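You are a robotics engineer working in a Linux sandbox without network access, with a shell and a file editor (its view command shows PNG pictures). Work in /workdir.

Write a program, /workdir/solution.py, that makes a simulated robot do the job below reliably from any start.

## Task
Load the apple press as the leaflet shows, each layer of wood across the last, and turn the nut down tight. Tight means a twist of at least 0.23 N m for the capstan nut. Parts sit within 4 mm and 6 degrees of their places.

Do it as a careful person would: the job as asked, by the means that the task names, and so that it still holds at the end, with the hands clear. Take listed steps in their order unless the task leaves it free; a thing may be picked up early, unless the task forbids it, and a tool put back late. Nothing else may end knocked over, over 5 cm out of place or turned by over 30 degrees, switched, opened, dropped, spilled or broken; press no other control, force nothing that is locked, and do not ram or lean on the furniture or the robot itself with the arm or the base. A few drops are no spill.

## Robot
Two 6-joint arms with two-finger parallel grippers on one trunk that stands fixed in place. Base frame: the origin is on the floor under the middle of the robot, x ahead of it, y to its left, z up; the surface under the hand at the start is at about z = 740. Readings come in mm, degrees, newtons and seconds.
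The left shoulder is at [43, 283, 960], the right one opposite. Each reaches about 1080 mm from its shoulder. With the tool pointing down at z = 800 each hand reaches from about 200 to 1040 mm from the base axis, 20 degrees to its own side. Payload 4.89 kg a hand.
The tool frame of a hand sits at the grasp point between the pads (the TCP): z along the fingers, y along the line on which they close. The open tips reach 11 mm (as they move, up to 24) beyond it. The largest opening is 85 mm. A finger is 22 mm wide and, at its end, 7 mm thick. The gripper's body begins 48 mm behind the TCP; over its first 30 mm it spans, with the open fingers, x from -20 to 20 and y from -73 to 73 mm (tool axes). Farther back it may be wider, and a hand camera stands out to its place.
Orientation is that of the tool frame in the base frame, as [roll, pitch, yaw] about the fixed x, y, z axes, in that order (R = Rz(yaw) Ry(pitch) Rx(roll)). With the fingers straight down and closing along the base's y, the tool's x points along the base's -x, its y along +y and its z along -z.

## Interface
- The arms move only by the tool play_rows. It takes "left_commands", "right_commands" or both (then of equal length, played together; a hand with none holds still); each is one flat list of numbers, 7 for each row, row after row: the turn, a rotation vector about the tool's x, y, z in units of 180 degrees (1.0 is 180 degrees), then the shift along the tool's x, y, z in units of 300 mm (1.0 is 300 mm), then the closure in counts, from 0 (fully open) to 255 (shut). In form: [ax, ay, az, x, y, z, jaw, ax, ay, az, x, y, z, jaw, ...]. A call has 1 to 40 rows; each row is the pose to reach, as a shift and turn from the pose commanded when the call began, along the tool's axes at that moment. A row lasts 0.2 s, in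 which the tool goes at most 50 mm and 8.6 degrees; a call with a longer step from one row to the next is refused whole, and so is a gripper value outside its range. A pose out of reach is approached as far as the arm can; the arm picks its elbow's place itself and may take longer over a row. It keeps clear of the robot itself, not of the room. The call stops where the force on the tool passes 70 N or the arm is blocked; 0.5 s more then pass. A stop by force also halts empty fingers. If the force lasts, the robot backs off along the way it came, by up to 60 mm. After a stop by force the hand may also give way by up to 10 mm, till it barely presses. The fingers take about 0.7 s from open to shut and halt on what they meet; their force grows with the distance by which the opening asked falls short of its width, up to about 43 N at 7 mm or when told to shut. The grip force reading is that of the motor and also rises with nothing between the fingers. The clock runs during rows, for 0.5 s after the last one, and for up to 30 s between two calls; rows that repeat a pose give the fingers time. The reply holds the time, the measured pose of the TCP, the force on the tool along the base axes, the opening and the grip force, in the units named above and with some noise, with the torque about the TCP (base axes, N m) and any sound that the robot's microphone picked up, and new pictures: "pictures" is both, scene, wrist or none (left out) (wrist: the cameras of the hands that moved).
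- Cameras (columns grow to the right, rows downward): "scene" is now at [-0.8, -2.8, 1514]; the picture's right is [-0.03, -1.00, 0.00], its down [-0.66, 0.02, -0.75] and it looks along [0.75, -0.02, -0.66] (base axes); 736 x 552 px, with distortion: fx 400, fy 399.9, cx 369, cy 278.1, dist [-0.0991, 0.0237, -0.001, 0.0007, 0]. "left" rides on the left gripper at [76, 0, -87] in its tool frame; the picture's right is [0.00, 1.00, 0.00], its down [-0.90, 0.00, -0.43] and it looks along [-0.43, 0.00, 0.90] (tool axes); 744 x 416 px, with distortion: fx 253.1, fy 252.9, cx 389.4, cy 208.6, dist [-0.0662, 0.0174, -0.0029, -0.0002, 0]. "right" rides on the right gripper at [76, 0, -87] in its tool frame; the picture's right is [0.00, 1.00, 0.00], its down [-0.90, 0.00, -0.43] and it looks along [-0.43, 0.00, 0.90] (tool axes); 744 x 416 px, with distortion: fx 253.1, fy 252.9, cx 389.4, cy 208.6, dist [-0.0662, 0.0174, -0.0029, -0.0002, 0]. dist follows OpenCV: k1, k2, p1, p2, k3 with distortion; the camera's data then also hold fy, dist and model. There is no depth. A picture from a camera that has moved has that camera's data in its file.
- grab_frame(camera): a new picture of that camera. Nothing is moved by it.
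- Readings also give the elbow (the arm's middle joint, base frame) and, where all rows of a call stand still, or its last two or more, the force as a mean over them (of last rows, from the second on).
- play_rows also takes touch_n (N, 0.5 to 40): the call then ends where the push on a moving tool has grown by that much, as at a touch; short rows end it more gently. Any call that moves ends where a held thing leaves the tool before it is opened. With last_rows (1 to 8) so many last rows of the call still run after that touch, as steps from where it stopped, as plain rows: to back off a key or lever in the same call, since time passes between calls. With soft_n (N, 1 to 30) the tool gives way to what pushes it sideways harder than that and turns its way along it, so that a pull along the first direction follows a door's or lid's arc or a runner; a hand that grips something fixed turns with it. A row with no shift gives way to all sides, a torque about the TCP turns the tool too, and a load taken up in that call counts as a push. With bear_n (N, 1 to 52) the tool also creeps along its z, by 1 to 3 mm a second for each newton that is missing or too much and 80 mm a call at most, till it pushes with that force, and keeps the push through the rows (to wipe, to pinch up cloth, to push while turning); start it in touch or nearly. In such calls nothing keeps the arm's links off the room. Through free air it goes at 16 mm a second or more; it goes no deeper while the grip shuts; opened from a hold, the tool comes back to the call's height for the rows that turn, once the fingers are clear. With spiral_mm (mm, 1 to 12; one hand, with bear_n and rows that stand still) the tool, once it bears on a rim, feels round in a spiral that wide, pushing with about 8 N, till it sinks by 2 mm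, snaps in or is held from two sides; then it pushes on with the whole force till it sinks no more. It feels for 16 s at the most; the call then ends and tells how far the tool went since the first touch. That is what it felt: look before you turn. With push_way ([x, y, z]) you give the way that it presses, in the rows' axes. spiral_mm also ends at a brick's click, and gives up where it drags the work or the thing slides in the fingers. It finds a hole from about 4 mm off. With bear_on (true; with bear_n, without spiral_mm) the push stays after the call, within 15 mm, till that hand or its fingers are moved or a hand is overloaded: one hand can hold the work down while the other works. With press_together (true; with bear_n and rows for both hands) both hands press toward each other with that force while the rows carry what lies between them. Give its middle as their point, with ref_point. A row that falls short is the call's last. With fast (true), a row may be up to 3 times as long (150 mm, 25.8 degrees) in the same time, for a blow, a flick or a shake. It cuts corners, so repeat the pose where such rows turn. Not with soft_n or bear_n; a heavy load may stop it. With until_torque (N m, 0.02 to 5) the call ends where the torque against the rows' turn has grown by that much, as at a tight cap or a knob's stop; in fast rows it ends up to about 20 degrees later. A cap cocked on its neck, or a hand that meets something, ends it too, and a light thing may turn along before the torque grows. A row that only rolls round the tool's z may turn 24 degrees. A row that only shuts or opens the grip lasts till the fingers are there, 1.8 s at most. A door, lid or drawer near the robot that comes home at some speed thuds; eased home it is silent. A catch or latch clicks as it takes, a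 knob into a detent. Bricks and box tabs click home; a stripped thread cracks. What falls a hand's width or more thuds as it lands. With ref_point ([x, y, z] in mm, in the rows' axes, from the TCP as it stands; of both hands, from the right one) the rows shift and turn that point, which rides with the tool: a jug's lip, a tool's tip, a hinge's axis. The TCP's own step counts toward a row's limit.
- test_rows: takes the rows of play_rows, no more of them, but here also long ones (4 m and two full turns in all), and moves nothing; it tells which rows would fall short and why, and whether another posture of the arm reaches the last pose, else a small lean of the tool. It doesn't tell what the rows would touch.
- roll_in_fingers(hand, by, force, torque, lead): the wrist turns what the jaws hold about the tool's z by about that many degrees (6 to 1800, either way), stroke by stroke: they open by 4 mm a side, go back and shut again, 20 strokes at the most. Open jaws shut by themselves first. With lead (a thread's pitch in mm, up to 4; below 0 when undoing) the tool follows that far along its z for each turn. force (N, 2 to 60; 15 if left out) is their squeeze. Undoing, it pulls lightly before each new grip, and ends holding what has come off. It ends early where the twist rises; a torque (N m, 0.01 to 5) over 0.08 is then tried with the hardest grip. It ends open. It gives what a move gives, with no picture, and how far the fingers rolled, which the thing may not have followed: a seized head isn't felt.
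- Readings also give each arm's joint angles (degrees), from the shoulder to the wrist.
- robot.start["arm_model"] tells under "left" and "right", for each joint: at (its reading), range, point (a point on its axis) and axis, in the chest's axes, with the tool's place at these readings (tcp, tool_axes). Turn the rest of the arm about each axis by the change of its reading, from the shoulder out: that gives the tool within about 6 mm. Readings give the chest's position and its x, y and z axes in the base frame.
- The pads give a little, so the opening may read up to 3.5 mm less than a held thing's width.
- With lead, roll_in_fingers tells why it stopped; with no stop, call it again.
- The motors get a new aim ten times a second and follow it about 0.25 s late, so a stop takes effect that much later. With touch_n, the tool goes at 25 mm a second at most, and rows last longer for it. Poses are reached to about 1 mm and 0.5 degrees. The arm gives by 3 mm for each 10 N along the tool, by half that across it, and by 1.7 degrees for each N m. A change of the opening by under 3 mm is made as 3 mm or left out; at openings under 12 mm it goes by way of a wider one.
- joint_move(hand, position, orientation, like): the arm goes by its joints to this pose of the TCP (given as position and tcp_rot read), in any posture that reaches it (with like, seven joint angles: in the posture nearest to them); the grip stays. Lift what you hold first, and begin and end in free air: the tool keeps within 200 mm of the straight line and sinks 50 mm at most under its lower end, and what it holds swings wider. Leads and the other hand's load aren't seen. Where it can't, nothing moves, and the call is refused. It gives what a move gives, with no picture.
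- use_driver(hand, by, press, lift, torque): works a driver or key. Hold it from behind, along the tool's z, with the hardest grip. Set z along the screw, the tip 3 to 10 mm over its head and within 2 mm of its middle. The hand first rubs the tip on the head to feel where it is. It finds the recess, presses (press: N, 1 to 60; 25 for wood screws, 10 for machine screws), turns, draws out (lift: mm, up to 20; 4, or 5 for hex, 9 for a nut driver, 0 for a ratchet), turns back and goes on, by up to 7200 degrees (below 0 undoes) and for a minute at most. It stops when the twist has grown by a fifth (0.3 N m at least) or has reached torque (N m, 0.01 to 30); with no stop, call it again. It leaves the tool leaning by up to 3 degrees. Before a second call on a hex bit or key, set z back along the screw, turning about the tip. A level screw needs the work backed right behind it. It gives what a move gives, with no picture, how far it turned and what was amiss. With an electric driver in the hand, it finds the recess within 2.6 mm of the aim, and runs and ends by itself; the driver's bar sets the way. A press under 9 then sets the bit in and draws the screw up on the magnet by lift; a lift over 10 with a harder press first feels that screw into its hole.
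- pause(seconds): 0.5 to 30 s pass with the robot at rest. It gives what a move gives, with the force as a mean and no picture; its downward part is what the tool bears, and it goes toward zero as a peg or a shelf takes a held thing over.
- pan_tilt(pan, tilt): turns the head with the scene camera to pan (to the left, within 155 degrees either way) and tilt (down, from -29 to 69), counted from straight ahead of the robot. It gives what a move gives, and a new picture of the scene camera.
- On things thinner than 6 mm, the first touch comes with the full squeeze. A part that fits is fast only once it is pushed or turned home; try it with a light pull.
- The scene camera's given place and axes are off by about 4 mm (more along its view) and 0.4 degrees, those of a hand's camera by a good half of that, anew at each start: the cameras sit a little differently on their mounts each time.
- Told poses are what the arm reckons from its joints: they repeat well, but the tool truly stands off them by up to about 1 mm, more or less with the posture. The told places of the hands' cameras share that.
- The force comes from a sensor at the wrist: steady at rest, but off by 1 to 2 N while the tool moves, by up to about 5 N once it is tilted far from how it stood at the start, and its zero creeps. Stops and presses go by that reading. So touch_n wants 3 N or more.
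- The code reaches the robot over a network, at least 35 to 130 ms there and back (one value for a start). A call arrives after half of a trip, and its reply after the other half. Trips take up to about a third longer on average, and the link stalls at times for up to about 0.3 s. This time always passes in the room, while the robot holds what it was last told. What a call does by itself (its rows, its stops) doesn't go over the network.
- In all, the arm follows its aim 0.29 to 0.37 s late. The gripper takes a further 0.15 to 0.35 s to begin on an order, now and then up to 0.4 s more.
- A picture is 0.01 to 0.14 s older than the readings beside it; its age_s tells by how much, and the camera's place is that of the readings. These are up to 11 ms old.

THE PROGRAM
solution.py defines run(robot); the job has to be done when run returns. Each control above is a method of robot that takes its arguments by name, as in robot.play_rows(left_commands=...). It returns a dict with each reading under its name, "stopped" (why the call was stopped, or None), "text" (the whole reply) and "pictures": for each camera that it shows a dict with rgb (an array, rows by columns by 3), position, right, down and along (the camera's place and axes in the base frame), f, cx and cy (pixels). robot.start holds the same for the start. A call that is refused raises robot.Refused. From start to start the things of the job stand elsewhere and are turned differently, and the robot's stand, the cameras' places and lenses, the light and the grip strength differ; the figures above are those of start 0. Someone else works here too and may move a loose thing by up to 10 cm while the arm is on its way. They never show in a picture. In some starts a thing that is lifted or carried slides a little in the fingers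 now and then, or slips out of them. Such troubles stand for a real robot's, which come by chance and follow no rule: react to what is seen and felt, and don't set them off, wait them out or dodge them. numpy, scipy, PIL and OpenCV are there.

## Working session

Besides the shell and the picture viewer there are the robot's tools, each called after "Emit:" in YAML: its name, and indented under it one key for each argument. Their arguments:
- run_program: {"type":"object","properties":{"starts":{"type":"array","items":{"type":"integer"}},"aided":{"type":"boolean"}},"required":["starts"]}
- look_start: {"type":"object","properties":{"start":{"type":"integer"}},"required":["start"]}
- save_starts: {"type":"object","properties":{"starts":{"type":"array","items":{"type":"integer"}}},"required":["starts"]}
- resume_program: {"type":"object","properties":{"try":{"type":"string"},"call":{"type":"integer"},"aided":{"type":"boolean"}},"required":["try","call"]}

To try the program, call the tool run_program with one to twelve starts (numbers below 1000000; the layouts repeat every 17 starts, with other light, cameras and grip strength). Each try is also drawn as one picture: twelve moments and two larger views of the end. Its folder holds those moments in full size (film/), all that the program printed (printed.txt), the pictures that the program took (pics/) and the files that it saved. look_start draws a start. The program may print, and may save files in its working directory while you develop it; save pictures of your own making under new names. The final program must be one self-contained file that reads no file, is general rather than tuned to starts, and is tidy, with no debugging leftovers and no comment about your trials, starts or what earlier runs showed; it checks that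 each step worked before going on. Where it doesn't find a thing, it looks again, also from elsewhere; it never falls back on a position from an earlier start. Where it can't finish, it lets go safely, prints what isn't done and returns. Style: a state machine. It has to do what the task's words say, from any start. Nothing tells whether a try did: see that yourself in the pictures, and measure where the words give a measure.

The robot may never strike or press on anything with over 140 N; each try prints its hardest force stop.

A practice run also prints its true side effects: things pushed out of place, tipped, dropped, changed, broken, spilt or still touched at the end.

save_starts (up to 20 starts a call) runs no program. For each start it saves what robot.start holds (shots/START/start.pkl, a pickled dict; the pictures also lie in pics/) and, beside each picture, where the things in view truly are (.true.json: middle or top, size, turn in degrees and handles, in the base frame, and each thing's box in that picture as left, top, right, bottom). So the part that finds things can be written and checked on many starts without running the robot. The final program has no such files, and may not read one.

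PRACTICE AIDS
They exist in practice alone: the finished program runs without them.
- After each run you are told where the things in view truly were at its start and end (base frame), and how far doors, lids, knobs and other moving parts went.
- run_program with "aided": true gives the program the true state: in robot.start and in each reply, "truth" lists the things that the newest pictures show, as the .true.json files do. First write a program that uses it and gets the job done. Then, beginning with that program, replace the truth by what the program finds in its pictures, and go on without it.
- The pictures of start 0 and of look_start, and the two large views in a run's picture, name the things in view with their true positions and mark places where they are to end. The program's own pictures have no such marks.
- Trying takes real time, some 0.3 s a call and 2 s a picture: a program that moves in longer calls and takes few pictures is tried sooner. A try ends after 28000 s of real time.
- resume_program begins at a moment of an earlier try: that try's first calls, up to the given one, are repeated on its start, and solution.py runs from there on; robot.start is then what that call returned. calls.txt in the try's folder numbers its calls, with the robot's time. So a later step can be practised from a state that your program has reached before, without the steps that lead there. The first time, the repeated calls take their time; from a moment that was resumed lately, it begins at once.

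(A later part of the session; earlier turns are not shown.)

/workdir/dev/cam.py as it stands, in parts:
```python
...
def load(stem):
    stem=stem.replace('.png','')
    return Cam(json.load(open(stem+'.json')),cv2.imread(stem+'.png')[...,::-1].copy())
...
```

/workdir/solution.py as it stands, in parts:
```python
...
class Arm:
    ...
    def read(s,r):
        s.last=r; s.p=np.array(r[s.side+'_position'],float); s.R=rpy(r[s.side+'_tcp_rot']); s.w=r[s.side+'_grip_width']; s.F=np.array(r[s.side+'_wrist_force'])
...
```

```bash
cd /workdir; cat dev/cam.py; cat dev/mont.py; cat dev/base1.py; cat dev/exp1.py
```

```text
import json, numpy as np, cv2
class Cam:
    def __init__(s,d,rgb=None):
        s.pos=np.array(d['position'],float); R=np.array([d['right'],d['down'],d['along']],float)
        u,_,vt=np.linalg.svd(R); s.R=u@vt
        s.K=np.array([[d['f'],0,d['cx']],[0,d.get('fy',d['f']),d['cy']],[0,0,1.]]); s.dist=np.array(d.get('dist',[0]*5),float)
        s.rgb=rgb if rgb is not None else d.get('rgb')
    def proj(s,P):
        P=np.asarray(P,float); c=(P-s.pos)@s.R.T
        x,y=c[...,0]/c[...,2],c[...,1]/c[...,2]; r2=np.minimum(x*x+y*y,9)
        k1,k2,p1,p2,k3=s.dist; g=1+k1*r2+k2*r2*r2+k3*r2**3
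        return np.stack([s.K[0,0]*(x*g+2*p1*x*y+p2*(r2+2*x*x))+s.K[0,2], s.K[1,1]*(y*g+p1*(r2+2*y*y)+2*p2*x*y)+s.K[1,2]],-1)
    def ray(s,uv):
        uv=np.asarray(uv,float).reshape(-1,1,2)
        n=cv2.undistortPointsIter(uv,s.K,s.dist,None,None,(3,30,1e-9)).reshape(-1,2)
        d=np.c_[n,np.ones(len(n))]@s.R
        return d/np.linalg.norm(d,axis=1,keepdims=True)
    def plane(s,uv,z):
        d=s.ray(uv); return s.pos+d*((z-s.pos[2])/d[:,2])[:,None]
def load(stem):
    stem=stem.replace('.png','')
    return Cam(json.load(open(stem+'.json')),cv2.imread(stem+'.png')[...,::-1].copy())
def tri(cams,uvs):
    A=np.zeros((3,3));b=np.zeros(3)
    for c,uv in zip(cams,uvs):
        d=c.ray(uv)[0];M=np.eye(3)-np.outer(d,d);A+=M;b+=M@c.pos
    return np.linalg.solve(A,b)
def ortho(c,O,U,V,ur,vr,S=6,grid=10,gamma=0.8):
    u,v=np.meshgrid(np.arange(ur[0],ur[1],1/S),np.arange(vr[1],vr[0],-1/S))
    P=np.array(O,float)+u[...,None]*np.array(U,float)+v[...,None]*np.array(V,float)
    uv=c.proj(P).astype(np.float32)
    im=cv2.remap(c.rgb,uv[...,0],uv[...,1],cv2.INTER_CUBIC)[...,::-1]
    im=(255*(im/255.)**gamma).astype(np.uint8).copy()
    if grid:
        ov=im.copy()
        for a in range(int(np.ceil(ur[0]/grid))*grid,int(ur[1]),grid):
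            x=int(round((a-ur[0])*S)); cv2.line(ov,(x,0),(x,im.shape[0]),(255,255,0),1); cv2.putText(im,str(a),(x+1,10),0,0.33,(0,255,0),1);cv2.putText(ov,str(a),(x+1,10),0,0.33,(0,255,0),1)
        for a in range(int(np.ceil(vr[0]/grid))*grid,int(vr[1]),grid):
            y=int(round((vr[1]-a)*S)); cv2.line(ov,(0,y),(im.shape[1],y),(255,255,0),1); cv2.putText(im,str(a),(1,y-1),0,0.33,(0,255,0),1);cv2.putText(ov,str(a),(1,y-1),0,0.33,(0,255,0),1)
        im=cv2.addWeighted(im,0.65,ov,0.35,0)
    return im
import sys, cv2, numpy as np
def mont(files, out, cols=2, scale=1.0, rot=False, crop=None):
    ims=[]
    for f in files:
        im=cv2.imread(f) if isinstance(f,str) else f
        if crop: im=im[crop[1]:crop[3],crop[0]:crop[2]]
        if rot: im=im[::-1,::-1]
        im=cv2.resize(im,None,fx=scale,fy=scale,interpolation=cv2.INTER_CUBIC if scale>1 else cv2.INTER_AREA)
        if isinstance(f,str): cv2.putText(im,f.split('/')[-1],(4,14),0,0.45,(0,255,255),1)
        ims.append(im)
    h=max(i.shape[0] for i in ims); w=max(i.shape[1] for i in ims)
    rows=(len(ims)+cols-1)//cols
    M=np.zeros((rows*h,cols*w,3),np.uint8)
    for k,i in enumerate(ims): M[k//cols*h:k//cols*h+i.shape[0],k%cols*w:k%cols*w+i.shape[1]]=i
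    cv2.imwrite(out,M)
if __name__=='__main__':
    import argparse
    a=argparse.ArgumentParser(); a.add_argument('out'); a.add_argument('files',nargs='+'); a.add_argument('-c',type=int,default=2); a.add_argument('-s',type=float,default=1); a.add_argument('-r',action='store_true'); a.add_argument('--crop')
    a=a.parse_args(); mont(a.files,a.out,a.c,a.s,a.r,[int(v) for v in a.crop.split(',')] if a.crop else None)
import numpy as np, cv2, pickle, math
from scipy.spatial.transform import Rotation as Rot
UP=np.array([0,0,1.])
def rpy(r): return Rot.from_euler('xyz', r, degrees=True).as_matrix()
def rz(a): return Rot.from_euler('z', a, degrees=True).as_matrix()
def ry(a): return Rot.from_euler('y', a, degrees=True).as_matrix()
def rx(a): return Rot.from_euler('x', a, degrees=True).as_matrix()
DOWN = np.diag([-1., 1., -1.])
def down(yaw=0, pitch=0, roll=0): return rz(yaw) @ ry(-pitch) @ rx(roll) @ DOWN
def tip(w): return math.sqrt(57.5**2-(w/2-5.7)**2)-33.0
def V(*a): return np.array(a,float)
class Arm:
    def __init__(s, robot, side):
        s.r, s.side = robot, side
        s.read(robot.start); s.jaw = 0 if s.w>80 else 255
    def read(s,r):
        s.last=r; s.p=np.array(r[s.side+'_position'],float); s.R=rpy(r[s.side+'_tcp_rot']); s.w=r[s.side+'_grip_width']; s.F=np.array(r[s.side+'_wrist_force'])
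    def say(s,tag,r):
        n=s.side
        print(n[0],tag,'at',s.p,r[n+'_tcp_rot'],'F',r.get(n+'_mean force',r[n+'_wrist_force']),'T',r[n+'_torque'],'w',s.w,r[n+'_gripper_force'],'t',r['t'],*( [l for l in r['text'].split('\n') if not l.startswith(('t:','left_','right_','chest','head','left joints','right joints'))]))
    def move(s, p=None, R=None, step=40, dstep=8, w=None, hold=1, tag='', **kw):
        p = s.p if p is None else np.array(p, float); R = s.R if R is None else R
        if w is not None: s.jaw = float(np.clip(255*(1-w/85.3),0,255))
        rv = Rot.from_matrix(s.R.T @ R).as_rotvec(); d=s.R.T@(p-s.p)
        n = max(1, math.ceil(max(np.linalg.norm(d) / step, np.degrees(np.linalg.norm(rv)) / dstep)))
        n=min(n,40-hold)
        rows=[]
        for k in list(range(1,n+1))+[n]*hold: rows+=list(rv*k/n/math.pi)+list(d*k/n/300)+[s.jaw]
        r = s.r.play_rows(**{s.side + '_commands': [float(v) for v in rows]}, pictures=kw.pop('pictures','none'), **kw)
        s.read(r); s.say(tag+' to '+str(np.round(p,1)),r)
        return r
def things(r,name): return [t for t in r['truth']['things'] if t['name']==name] if isinstance(r['truth'],dict) else [t for t in r['truth'] if t['name']==name]
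def show(r,*names):
    for n in names:
        for t in things(r,n): print('   TRUE',n,t['centre'],'yaw',t['yaw'],'tilt',t['tilt'],t['foot_top_z'])
import numpy as np, cv2, pickle, math
from scipy.spatial.transform import Rotation as Rot
UP=np.array([0,0,1.])
def rpy(r): return Rot.from_euler('xyz', r, degrees=True).as_matrix()
def rz(a): return Rot.from_euler('z', a, degrees=True).as_matrix()
def ry(a): return Rot.from_euler('y', a, degrees=True).as_matrix()
def rx(a): return Rot.from_euler('x', a, degrees=True).as_matrix()
DOWN = np.diag([-1., 1., -1.])
def down(yaw=0, pitch=0, roll=0): return rz(yaw) @ ry(-pitch) @ rx(roll) @ DOWN
def tip(w): return math.sqrt(57.5**2-(w/2-5.7)**2)-33.0
def V(*a): return np.array(a,float)
class Arm:
    def __init__(s, robot, side):
        s.r, s.side = robot, side
        s.read(robot.start); s.jaw = 0 if s.w>80 else 255
    def read(s,r):
        s.last=r; s.p=np.array(r[s.side+'_position'],float); s.R=rpy(r[s.side+'_tcp_rot']); s.w=r[s.side+'_grip_width']; s.F=np.array(r[s.side+'_wrist_force'])
    def say(s,tag,r):
        n=s.side
        print(n[0],tag,'at',s.p,r[n+'_tcp_rot'],'F',r.get(n+'_mean force',r[n+'_wrist_force']),'T',r[n+'_torque'],'w',s.w,r[n+'_gripper_force'],'t',r['t'],*( [l for l in r['text'].split('\n') if not l.startswith(('t:','left_','right_','chest','head','left joints','right joints'))]))
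    def move(s, p=None, R=None, step=40, dstep=8, w=None, hold=1, tag='', **kw):
        p = s.p if p is None else np.array(p, float); R = s.R if R is None else R
        if w is not None: s.jaw = float(np.clip(255*(1-w/85.3),0,255))
        rv = Rot.from_matrix(s.R.T @ R).as_rotvec(); d=s.R.T@(p-s.p)
        n = max(1, math.ceil(max(np.linalg.norm(d) / step, np.degrees(np.linalg.norm(rv)) / dstep)))
        n=min(n,40-hold)
        rows=[]
        for k in list(range(1,n+1))+[n]*hold: rows+=list(rv*k/n/math.pi)+list(d*k/n/300)+[s.jaw]
        r = s.r.play_rows(**{s.side + '_commands': [float(v) for v in rows]}, pictures=kw.pop('pictures','none'), **kw)
        s.read(r); s.say(tag+' to '+str(np.round(p,1)),r)
        return r
def things(r,name): return [t for t in r['truth']['things'] if t['name']==name] if isinstance(r['truth'],dict) else [t for t in r['truth'] if t['name']==name]
def show(r,*names):
    for n in names:
        for t in things(r,n): print('   TRUE',n,t['centre'],'yaw',t['yaw'],'tilt',t['tilt'],t['foot_top_z'])
def T(p,R): 
    M=np.eye(4);M[:3,:3]=R;M[:3,3]=p;return M
def go(a,M,**k): return a.move(M[:3,3],M[:3,:3],**k)
def up(M,d): M=M.copy();M[2,3]+=d;return M
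def back(M,d): M=M.copy();M[:3,3]-=d*M[:3,2];return M
def grasp(tipmid,R,w): return T(V(*tipmid)-R[:,2]*tip(w),R)
def run(robot):
    R = Arm(robot, 'right'); L = Arm(robot, 'left')
    pan=V(651,-75,0); PY=-95
    def job(a,name,P,G,wo,wr,Q,over=None,last=False):
        g=P@G; q=Q@G
        go(a,up(g,150),w=wo,hold=0); go(a,back(g,40)); go(a,g,step=10,touch_n=5,pictures='wrist')
        a.move(w=0,hold=2)
        r=go(a,up(g,30),step=10,hold=3,pictures='both'); show(r,name)
        h=955-Q[2,3]
        go(a,up(g,955-P[2,3]),hold=0)
        r=go(a,up(q,h),hold=3,pictures='both'); show(r,name)
        r=go(a,up(q,-2),step=5,touch_n=5,hold=0,pictures='both'); show(r,name)
        if last: return
        a.move(w=a.w+wr,hold=3)
        a.move(a.p-a.R[:,2]*30,step=10)
        r=a.move([a.p[0],a.p[1],990],pictures='both'); show(r,name)
    parkL=lambda:L.move([520,330,1050],down()); parkR=lambda:R.move([520,-400,1050],down())
    parkR()
    job(L,'pomace bag',T([603,138,750],rz(0)),grasp((0,41,14),down(0,0,-18),46),60,4,T(pan+[0,6,780],rz(0))); parkL()
    job(R,'pomace bag',T([745,-469,750],rz(0)),grasp((0,-41,14),down(0,0,18),46),60,4,T(pan+[0,-6,813],rz(0)))
    R.move([651,-75-100,990],down(0,0,18),w=0)
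    G=grasp(pan+[0,-100,826],down(0,0,18),0); go(R,G)
    r=go(R,grasp(pan+[0,-72,826],down(0,0,18),0),step=3,pictures='both',hold=3); show(r,'pomace bag')
    go(R,G); go(R,up(G,150)); parkR()
    job(L,'slatted cage',T([766,316,750],rz(-83+180)),grasp((71,0,68),down(-90),9),28,10,T(pan+[0,0,780],rz(85))); parkL()
    Gh=lambda s:grasp((s*18,32,17.5),ry(s*30)@down(180),16)
    job(L,'half-moon board',T(V(567,295,750)-rz(-81)@[0,31.5,0],rz(-81)),Gh(-1),30,6,T(pan+rz(PY)@[0,1,846],rz(PY))); parkL()
    job(L,'half-moon board',T(V(814,98,750)-rz(-175)@[0,31.5,0],rz(-175)),Gh(1),30,6,T(pan+rz(PY+180)@[0,1,846],rz(PY+180))); parkL()
    Gb=grasp((-24,0,7),down(0,15),22)
    job(R,'press block',T([767,-254,750],rz(-3)),Gb,40,6,T(pan+rz(PY+90)@[0,30,872],rz(PY+90))); parkR()
    job(R,'press block',T([765,-314,750],rz(-3)),Gb,40,6,T(pan+rz(PY+90)@[0,-30,872],rz(PY+90))); parkR()
    job(R,'cross beam',T([661,-289,750],rz(87)),grasp((0,0,4),down(),34),52,6,T(pan+[0,0,894],rz(PY+180))); parkR()
    job(R,'iron washer',T([588,-475,750],rz(90)),grasp((0,0,2),down(),41),56,8,T(pan+[0,0,914],rz(0))); parkR()
    job(R,'capstan nut',T([583,-346,750],rz(-58)),grasp((0,0,6),down(),30),48,8,T(pan+[0,0,921],rz(90)),last=True)
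    R.say('end',R.last)
```

View /workdir/w/leaflet.png

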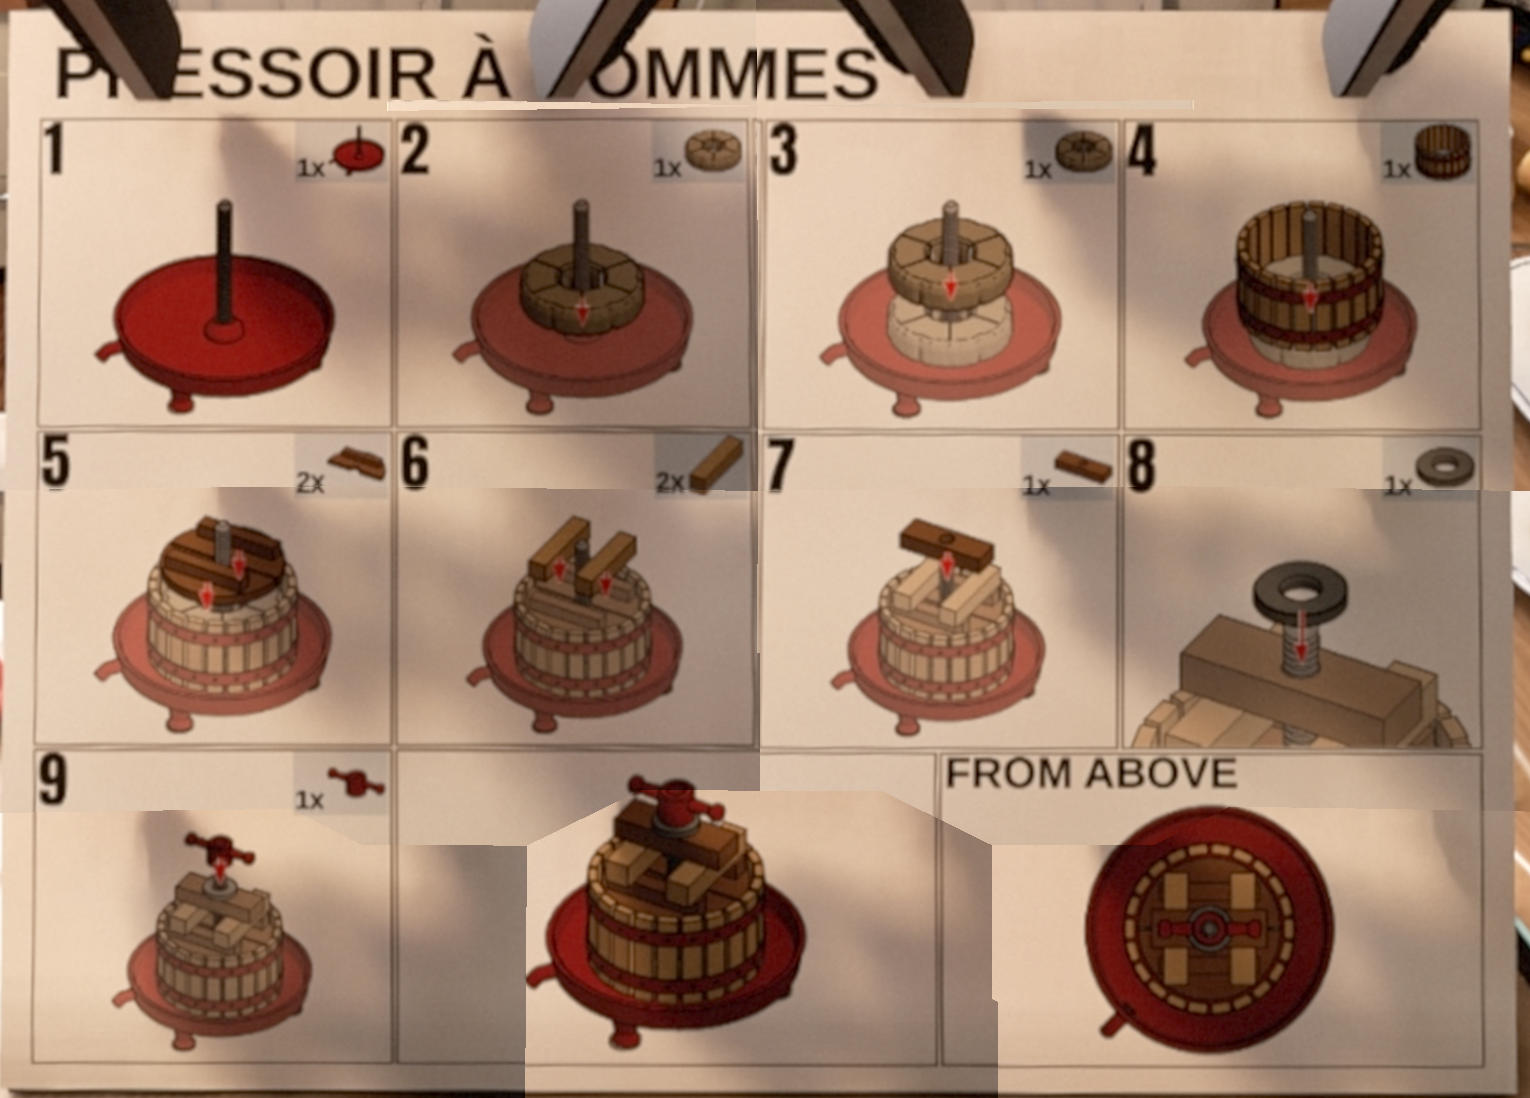

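View /workdir/start0/pics/000_scene.png

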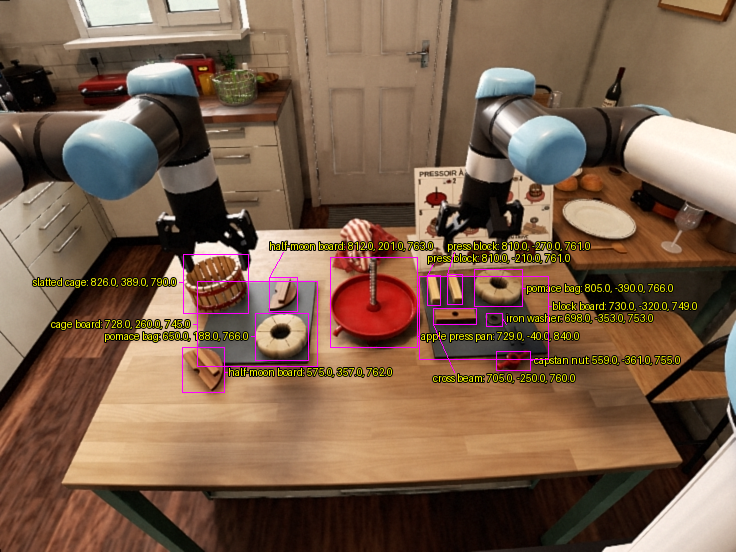

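```bash
cd /workdir; ls runs/008_start0/pics; cat shots/0/pics/*scene*.true.json | head -c 3500; cat solution.py | tail -40
```

```text
000_left.json
000_left.png
000_right.json
000_right.png
000_scene.json
000_scene.png
003_scene.json
003_scene.png
004_left.json
004_left.png
004_right.json
004_right.png
005_left.json
005_left.png
005_right.json
005_right.png
006_left.json
006_left.png
006_right.json
006_right.png
008_left.json
008_left.png
008_right.json
008_right.png
009_left.json
009_left.png
009_right.json
009_right.png
010_left.json
010_left.png
010_right.json
010_right.png
012_left.json
012_left.png
012_right.json
012_right.png
{"time_s": 0.0, "things": [{"name": "apple press pan", "centre": [729.0, -40.0, 840.0], "size": [224.0, 224.0, 200.0], "yaw": -94.0, "tilt": 0, "foot_top_z": [740.0, 940.0], "box": [330, 257, 417, 347]}, {"name": "slatted cage", "centre": [826.0, 389.0, 790.0], "size": [154.0, 154.0, 85.0], "yaw": -90.0, "tilt": 6, "foot_top_z": [737.0, 843.0], "box": [183, 254, 248, 313]}, {"name": "pomace bag", "centre": [650.0, 188.0, 766.0], "size": [128.0, 128.0, 33.0], "yaw": -90.0, "tilt": 0, "foot_top_z": [750.0, 783.0], "box": [255, 313, 308, 360]}, {"name": "pomace bag", "centre": [805.0, -390.0, 766.0], "size": [128.0, 128.0, 33.0], "yaw": -90.0, "tilt": 0, "foot_top_z": [750.0, 783.0], "box": [474, 269, 522, 306]}, {"name": "half-moon board", "centre": [575.0, 357.0, 762.0], "size": [126.0, 63.0, 26.0], "yaw": -135.0, "tilt": 8, "foot_top_z": [740.0, 784.0], "box": [182, 347, 224, 392]}, {"name": "press block", "centre": [810.0, -210.0, 761.0], "size": [22.0, 100.0, 22.0], "yaw": -90.0, "tilt": 0, "foot_top_z": [750.0, 772.0], "box": [427, 275, 440, 305]}, {"name": "half-moon board", "centre": [812.0, 201.0, 763.0], "size": [126.0, 63.0, 26.0],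 "yaw": 175.0, "tilt": 0, "foot_top_z": [750.0, 776.0], "box": [269, 277, 297, 311]}, {"name": "press block", "centre": [810.0, -270.0, 761.0], "size": [22.0, 100.0, 22.0], "yaw": -90.0, "tilt": 0, "foot_top_z": [750.0, 772.0], "box": [447, 274, 462, 304]}, {"name": "cross beam", "centre": [705.0, -250.0, 760.0], "size": [104.0, 34.0, 20.0], "yaw": -90.0, "tilt": 0, "foot_top_z": [750.0, 770.0], "box": [433, 308, 476, 324]}, {"name": "iron washer", "centre": [698.0, -353.0, 753.0], "size": [42.0, 40.0, 7.0], "yaw": 48.0, "tilt": 0, "foot_top_z": [750.0, 757.0], "box": [486, 313, 502, 326]}, {"name": "capstan nut", "centre": [559.0, -361.0, 755.0], "size": [92.0, 30.0, 30.0], "yaw": 114.0, "tilt": 0, "foot_top_z": [740.0, 770.0], "box": [496, 351, 530, 370]}, {"name": "block board", "centre": [730.0, -320.0, 749.0], "size": [280.0, 290.0, 18.0], "yaw": -90.0, "tilt": 0, "foot_top_z": [740.0, 758.0], "box": [419, 276, 548, 359]}, {"name": "cage board", "centre": [728.0, 260.0, 745.0], "size": [280.0, 290.0, 10.0], "yaw": -90.0, "tilt": 0, "foot_top_z": [740.0, 750.0], "box": [197, 281, 317, 366]}]}        s.last=r; s.p=np.array(r[s.side+'_position'],float); s.R=rpy(r[s.side+'_tcp_rot']); s.w=r[s.side+'_grip_width']; s.F=np.array(r[s.side+'_wrist_force'])
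    def say(s,tag,r):
        n=s.side
        print(n[0],tag,'at',s.p,r[n+'_tcp_rot'],'F',r.get(n+'_mean force',r[n+'_wrist_force']),'T',r[n+'_torque'],'w',s.w,r[n+'_gripper_force'],'t',r['t'],*( [l for l in r['text'].split('\n') if not l.startswith(('t:','left_','right_','chest','head','left joints','right joints'))]))
    def move(s, p=None, R=None, step=40, dstep=8, w=None, hold=1, tag='', **kw):
        p = s.p if p is None else np.array(p, float); R = s.R if R is None else R
        if w is not None: s.jaw = float(np.clip(255*(1-w/85.3),0,255))
        rv = Rot.from_matrix(s.R.T @ R).as_rotvec(); d=s.R.T@(p-s.p)
        n = max(1, math.ceil(max(np.linalg.norm(d) / step, np.degrees(np.linalg.norm(rv)) / dstep)))
        n=min(n,40-hold)
        rows=[]
        for k in list(range(1,n+1))+[n]*hold: rows+=list(rv*k/n/math.pi)+list(d*k/n/300)+[s.jaw]
        r = s.r.play_rows(**{s.side + '_commands': [float(v) for v in rows]}, pictures=kw.pop('pictures','none'), **kw)
        s.read(r); s.say(tag+' to '+str(np.round(p,1)),r)
        return r
def things(r,name): return [t for t in r['truth']['things'] if t['name']==name] if isinstance(r['truth'],dict) else [t for t in r['truth'] if t['name']==name]
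def show(r,*names):
    for n in names:
        for t in things(r,n): print('   TRUE',n,t['centre'],'yaw',t['yaw'],'tilt',t['tilt'],t['foot_top_z'])
def run(robot):
    R = Arm(robot, 'right'); R.say=lambda *a:None
    P=V(651.3,-75,952.5); M=down(78)
    R.move(P+UP*30,M,w=44,hold=2); r=R.move(P,M,touch_n=5,hold=3); print('zero',r['right_torque']); R.move(w=0,hold=2)
    for s in range(9):
        out=[]
        r=R.move(R.p-UP*0.5,rz(-90)@R.R,dstep=8,until_torque=0.2,hold=1)
        out.append((float(R.p[2]),r['right_tcp_rot'][2],r['right_torque'][2],r['right_wrist_force'][2]))
        if not r['stopped']:
            r=R.move(R.p-UP*0.5,rz(-90)@R.R,dstep=8,until_torque=0.2,hold=1)
            out.append((float(R.p[2]),r['right_tcp_rot'][2],r['right_torque'][2],r['right_wrist_force'][2]))
        print(s,out,r['stopped'],[l for l in r['text'].split('\n') if 'heard' in l or 'reach' in l])
        if r['stopped']: break
        R.move(w=44,hold=3); P[2]-=1
        R.move(P+UP*30,hold=0); R.move(P+UP*30,rz(-90)@M,hold=0); R.move(P+UP*30,M,hold=0); R.move(P,M,touch_n=5); R.move(w=0,hold=2)
    show(robot.grab_frame(camera='right'),'capstan nut','cross beam')
    for k in range(14):
        r=R.move(R.p,rz(-3)@R.R,dstep=1,hold=2); print(r['right_tcp_rot'][2],r['right_torque'],r['right_wrist_force'],[l for l in r['text'].split('\n') if 'heard' in l])
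        if r['right_torque'][2]>0.75: break
    show(robot.grab_frame(camera='right'),'capstan nut','cross beam','apple press pan','iron washer')
    R.move(w=44,hold=3); r=R.move(R.p+UP*60,pictures='both'); print(r['right_torque'])
```

```bash
cd /workdir; python3 dev/mont.py w/a.png runs/008_start0/pics/00{5,6,8}_left.png runs/008_start0/pics/00{5,6,8}_right.png -c 2 -s 1 -r
```

```text
(no output)
```

View /workdir/w/a.png

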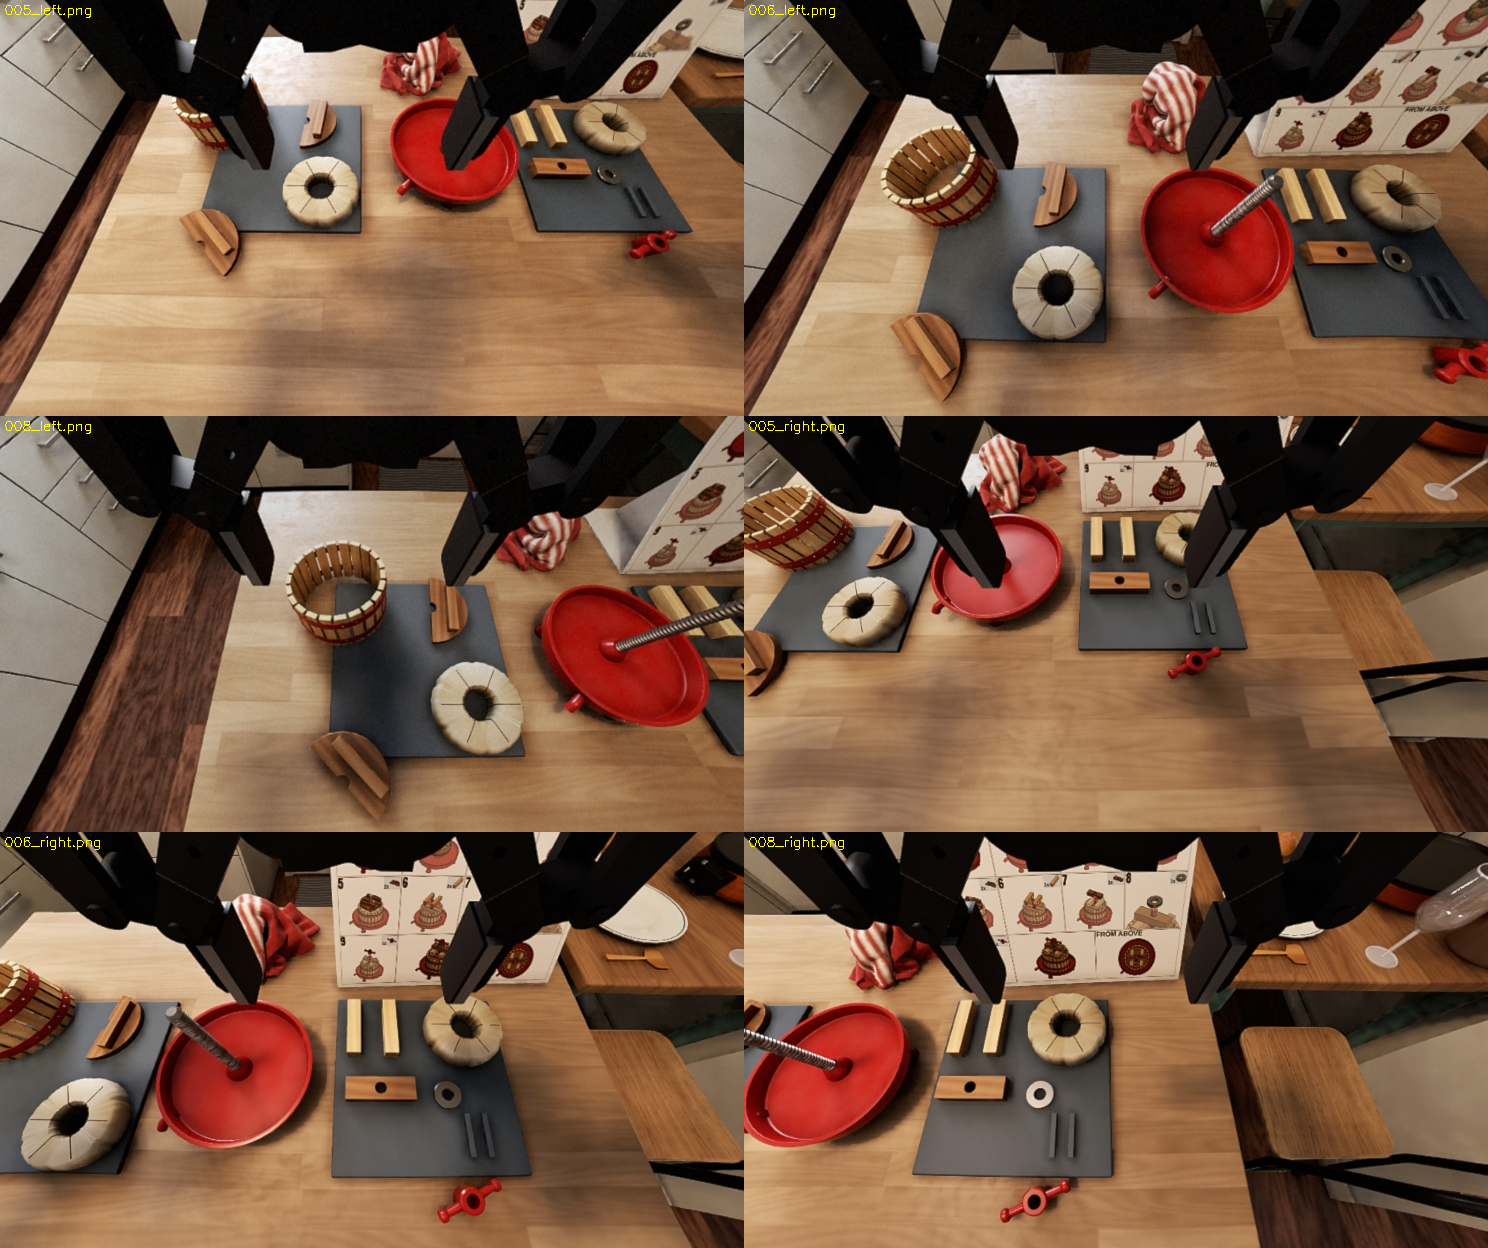

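```bash
cd /workdir; mkdir -p src
cat > dev/build.py <<'E'
import glob
open('/workdir/solution.py','w').write('\n\n'.join(open(f).read().rstrip('\n')+'\n' for f in sorted(glob.glob('/workdir/src/*.py'))))
E
cat > dev/data.py <<'E'
import json, glob, numpy as np, cv2, os, sys
sys.path.insert(0,'/workdir'); sys.path.insert(0,'/workdir/dev')
def pic(stem):
    stem=stem.replace('.png','').replace('.json','')
    d=json.load(open(stem+'.json')); d['rgb']=cv2.imread(stem+'.png')[...,::-1].copy(); return d
def survey_dir(k): return '/workdir/runs/%s_start%d/pics/'%('008' if k<12 else '009',k)
def truth(k):
    out=[]
    for f in sorted(glob.glob('/workdir/shots/%d/pics/*.true.json'%k)):
        for t in json.load(open(f))['things']:
            if not any(o['name']==t['name'] and o['centre']==t['centre'] for o in out): out.append(t)
    return out
E
python3 - <<'E'
import sys; sys.path.insert(0,'dev')
from data import *
print(open('runs/008_start0/pics/005_left.json').read())
for k in range(17):
    T=truth(k)
    print(k,[(t['name'],t['centre'],t.get('size'),t.get('yaw')) for t in T if t['name'] not in ('apple press pan','slatted cage','pomace bag','half-moon board','press block','cross beam','iron washer','capstan nut')])
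E
```

```text
{"position": [442.4, 130.8, 1136.2], "right": [0.0006, 1.0, -0.0035], "down": [0.9028, 0.0009, 0.43], "along": [0.43, -0.0033, -0.9028], "f": 253.1, "cx": 389.4, "cy": 208.6, "fy": 252.9, "dist": [-0.0662, 0.0174, -0.0029, -0.0002, 0], "model": "radial", "age_s": 0.03}
0 [('block board', [730.0, -320.0, 749.0], [280.0, 290.0, 18.0], -90.0), ('cage board', [728.0, 260.0, 745.0], [280.0, 290.0, 10.0], -90.0)]
1 [('block board', [780.0, -320.0, 749.0], [280.0, 290.0, 18.0], -90.0), ('cage board', [783.0, 259.0, 745.0], [280.0, 290.0, 10.0], -88.0)]
2 [('cage board', [730.0, 110.0, 745.0], [280.0, 290.0, 10.0], -90.0), ('block board', [730.0, -470.0, 749.0], [280.0, 290.0, 18.0], -90.0)]
3 [('cage board', [776.0, 206.0, 745.0], [280.0, 290.0, 10.0], -89.0), ('block board', [780.0, -370.0, 749.0], [280.0, 290.0, 18.0], -90.0)]
4 [('block board', [630.0, -320.0, 749.0], [280.0, 290.0, 18.0], -90.0), ('cage board', [630.0, 260.0, 745.0], [280.0, 290.0, 10.0], -90.0), ('apple press leaflet', [930.0, -410.0, 873.0], [420.0, 193.0, 265.0], -90.0)]
5 [('cage board', [780.0, 210.0, 745.0], [280.0, 290.0, 10.0], -90.0), ('block board', [781.0, -369.0, 749.0], [280.0, 290.0, 18.0], -90.0)]
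6 [('cage board', [830.0, 260.0, 745.0], [280.0, 290.0, 10.0], -90.0)]
7 [('block board', [730.0, -370.0, 749.0], [280.0, 290.0, 18.0], -90.0), ('cage board', [730.0, 210.0, 745.0], [280.0, 290.0, 10.0], -90.0), ('apple press leaflet', [1000.0, -468.0, 873.0], [420.0, 193.0, 265.0], -87.0)]
8 [('block board', [780.0, -370.0, 749.0], [280.0, 290.0, 18.0], -90.0), ('cage board', [780.0, 210.0, 745.0], [280.0, 290.0, 10.0], -90.0)]
9 [('block board', [780.0, -420.0, 749.0], [280.0, 290.0, 18.0], -90.0), ('cage board', [780.0, 160.0, 745.0], [280.0, 290.0, 10.0], -90.0)]
10 [('apple press leaflet', [470.0, 415.0, 873.0], [420.0, 193.0, 265.0], 90.0), ('cage board', [770.0, -260.0, 745.0], [280.0, 290.0, 10.0], 90.0), ('block board', [770.0, 320.0, 749.0], [280.0, 290.0, 18.0], 90.0), ('small red t-shirt', [489.0, 21.0, 772.0], None, None)]
11 [('block board', [683.0, -360.0, 749.0], [280.0, 290.0, 18.0], -93.0), ('cage board', [680.0, 210.0, 745.0], [280.0, 290.0, 10.0], -90.0), ('apple press leaflet', [956.0, -459.0, 873.0], [420.0, 193.0, 265.0], -91.0)]
12 [('block board', [783.0, -370.0, 749.0], [280.0, 290.0, 18.0], -90.0), ('cage board', [780.0, 210.0, 745.0], [280.0, 290.0, 10.0], -90.0)]
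13 [('cage board', [830.0, 260.0, 745.0], [280.0, 290.0, 10.0], -90.0), ('block board', [830.0, -320.0, 749.0], [280.0, 290.0, 18.0], -90.0)]
14 [('block board', [725.0, -264.0, 749.0], [280.0, 290.0, 18.0], -90.0), ('cage board', [730.0, 308.0, 745.0], [280.0, 290.0, 10.0], -91.0)]
15 [('cage board', [830.0, 260.0, 745.0], [280.0, 290.0, 10.0], -90.0)]
16 [('cage board', [780.0, 210.0, 745.0], [280.0, 290.0, 10.0], -90.0), ('block board', [780.0, -370.0, 749.0], [280.0, 290.0, 18.0], -90.0)]
```

```bash
cd /workdir; ls runs/005_start4/pics | grep png | tr '\n' ' '; echo; ls runs/010_start11/pics | grep png | tr '\n' ' '; echo; head -30 runs/010_start11/calls.txt | cut -c1-200; python3 - <<'E'
import pickle
for k in (0,3,7):
    s=pickle.load(open('/workdir/shots/%d/start.pkl'%k,'rb'))
    if k==0: print(list(s.keys())); print(s['arm_model']['left'])
    import numpy as np
    from scipy.spatial.transform import Rotation as Rot
    for h in ('left','right'):
        R=Rot.from_euler('xyz',s[h+'_tcp_rot'],degrees=True).as_matrix(); p=s['pictures'][h]
        print(k,h,(R.T@(np.array(p['position'])-s[h+'_position'])).round(1),(R.T@p['along']).round(3),(R.T@p['right']).round(3),p['f'],p['cx'],p['cy'],p['rgb'].shape)
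    print(s['chest position'],s['chest axes'])
E
```

```text
000_left.png 000_right.png 000_scene.png 001_right.png 002_right.png 005_right.png 006_right.png 007_right.png 010_right.png 011_right.png 014_right.png 017_right.png 019_right.png 021_right.png 022_right.png 025_left.png 026_left.png 029_left.png 031_left.png 034_left.png 035_left.png 
000_left.png 000_right.png 000_scene.png 004_left.png 007_left.png 007_scene.png 009_left.png 009_scene.png 010_left.png 010_scene.png 013_left.png 013_scene.png 018_right.png 021_right.png 021_scene.png 023_right.png 023_scene.png 024_right.png 024_scene.png 027_right.png 027_scene.png 030_right.png 030_scene.png 037_left.png 040_left.png 040_scene.png 042_left.png 042_scene.png 043_left.png 043_scene.png 046_left.png 046_scene.png 051_left.png 054_left.png 054_scene.png 056_left.png 056_scene.png 057_left.png 057_scene.png 060_left.png 060_scene.png 065_left.png 067_left.png 067_scene.png 069_left.png 069_scene.png 070_left.png 070_scene.png 073_left.png 073_scene.png 077_right.png 080_right.png 080_scene.png 082_right.png 082_scene.png 083_right.png 083_scene.png 086_right.png 086_scene.png 090_right.png 093_right.png 093_scene.png 095_right.png 095_scene.png 096_right.png 096_scene.png 099_right.png 099_scene.png 103_right.png 106_right.png 106_scene.png 108_right.png 108_scene.png 109_right.png 109_scene.png 112_right.png 112_scene.png 116_right.png 118_right.png 118_scene.png 120_right.png 120_scene.png 121_right.png 121_scene.png 124_right.png 124_scene.png 128_right.png 130_right.png 130_scene.png 132_right.png 132_scene.png 133_right.png 133_scene.png 
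1 1.7 s play_rows
2 3.5 s play_rows
3 5.0 s play_rows
4 7.5 s play_rows
5 10.1 s play_rows
6 12.1 s play_rows
7 13.8 s play_rows
8 16.4 s play_rows
9 24.2 s play_rows
10 26.2 s play_rows
11 27.9 s play_rows
12 29.6 s play_rows
13 32.6 s play_rows
14 34.7 s play_rows
15 36.3 s play_rows
16 38.8 s play_rows
17 41.2 s play_rows
18 43.1 s play_rows
19 44.9 s play_rows
20 48.2 s play_rows
21 55.1 s play_rows
22 56.8 s play_rows
23 58.4 s play_rows
24 59.9 s play_rows
25 61.7 s play_rows
26 63.5 s play_rows
27 66.8 s play_rows
28 68.0 s play_rows
29 69.7 s play_rows
30 72.0 s play_rows
['stopped', 'text', 't', 'left_position', 'left_tcp_rot', 'left_wrist_force', 'left_torque', 'left_grip_width', 'left_gripper_force', 'left_joint angles', 'left_elbow', 'right_position', 'right_tcp_rot', 'right_wrist_force', 'right_torque', 'right_grip_width', 'right_gripper_force', 'right_joint angles', 'right_elbow', 'chest position', 'chest axes', 'head pan, tilt', 'pictures', 'arm_model']
{'at': [7.27, -2.31, 0.0, 97.29, 95.0, 89.97, 7.24], 'range': [[-170.0, 170.0], [-95.0, 112.0], [0.0, 0.0], [2.0, 164.0], [-66.0, 273.0], [-170.0, 170.0], [-175.0, 175.0]], 'point': [[60.0, 420.0, 0.0], [42.5, 283.1, 0.0], [42.5, 283.1, 0.0], [42.1, 415.2, 424.7], [429.5, 365.8, 390.7], [413.4, 239.8, 390.7], [512.6, 227.1, 290.7]], 'axis': [[0.0, 0.0, -1.0], [0.1266, 0.992, 0.0], [0.0, 0.0, 0.0], [0.1266, 0.992, 0.0], [-0.1266, -0.992, 0.0], [0.992, -0.1266, 0.0004], [-0.0003, 0.0005, 1.0]], 'slides': [False, False, False, False, False, False, False], 'tcp': [512.7, 227.0, 148.7], 'tool_axes': [[-1.0, 0.0006, -0.0003], [0.0006, 1.0, -0.0005], [0.0003, -0.0005, -1.0]]}
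0 left [ 76.4   0.6 -85.9] [-0.431 -0.002  0.902] [0.001 1.    0.003] 253.1 389.4 208.6 (416, 744, 3)
0 right [ 74.8  -0.5 -87.4] [-0.43  -0.002  0.903] [-0.     1.     0.002] 253.1 389.4 208.6 (416, 744, 3)
[0.1, -0.1, 960.0] [[1.0, -0.0004, 0.0], [0.0004, 1.0, 0.0], [0.0, 0.0, 1.0]]
3 left [ 76.4  -0.8 -86.3] [-0.43   0.     0.903] [-0.001  1.    -0.001] 253.1 389.4 208.6 (416, 744, 3)
3 right [ 74.9   0.7 -87.4] [-0.43  -0.     0.903] [-0.  1.  0.] 253.1 389.4 208.6 (416, 744, 3)
[-0.3, 0.0, 960.0] [[1.0, -0.0004, 0.0], [0.0004, 1.0, 0.0], [0.0, 0.0, 1.0]]
7 left [ 76.4  -0.2 -86. ] [-0.43  -0.     0.903] [0. 1. 0.] 253.1 389.4 208.6 (416, 744, 3)
7 right [ 74.2   0.3 -87.5] [-0.43  -0.001  0.903] [-0.001  1.     0.001] 253.1 389.4 208.6 (416, 744, 3)
[-0.1, 0.1, 960.1] [[1.0, -0.0004, 0.0], [0.0004, 1.0, 0.0], [0.0, 0.0, 1.0]]
```

```bash
cd /workdir; P=runs/010_start11/pics; python3 dev/mont.py w/a.png $P/{009,042,056}_left.png $P/{082,108,132}_right.png $P/{013,060}_left.png -c 2 -s 1 -r
```

```text
(no output)
```

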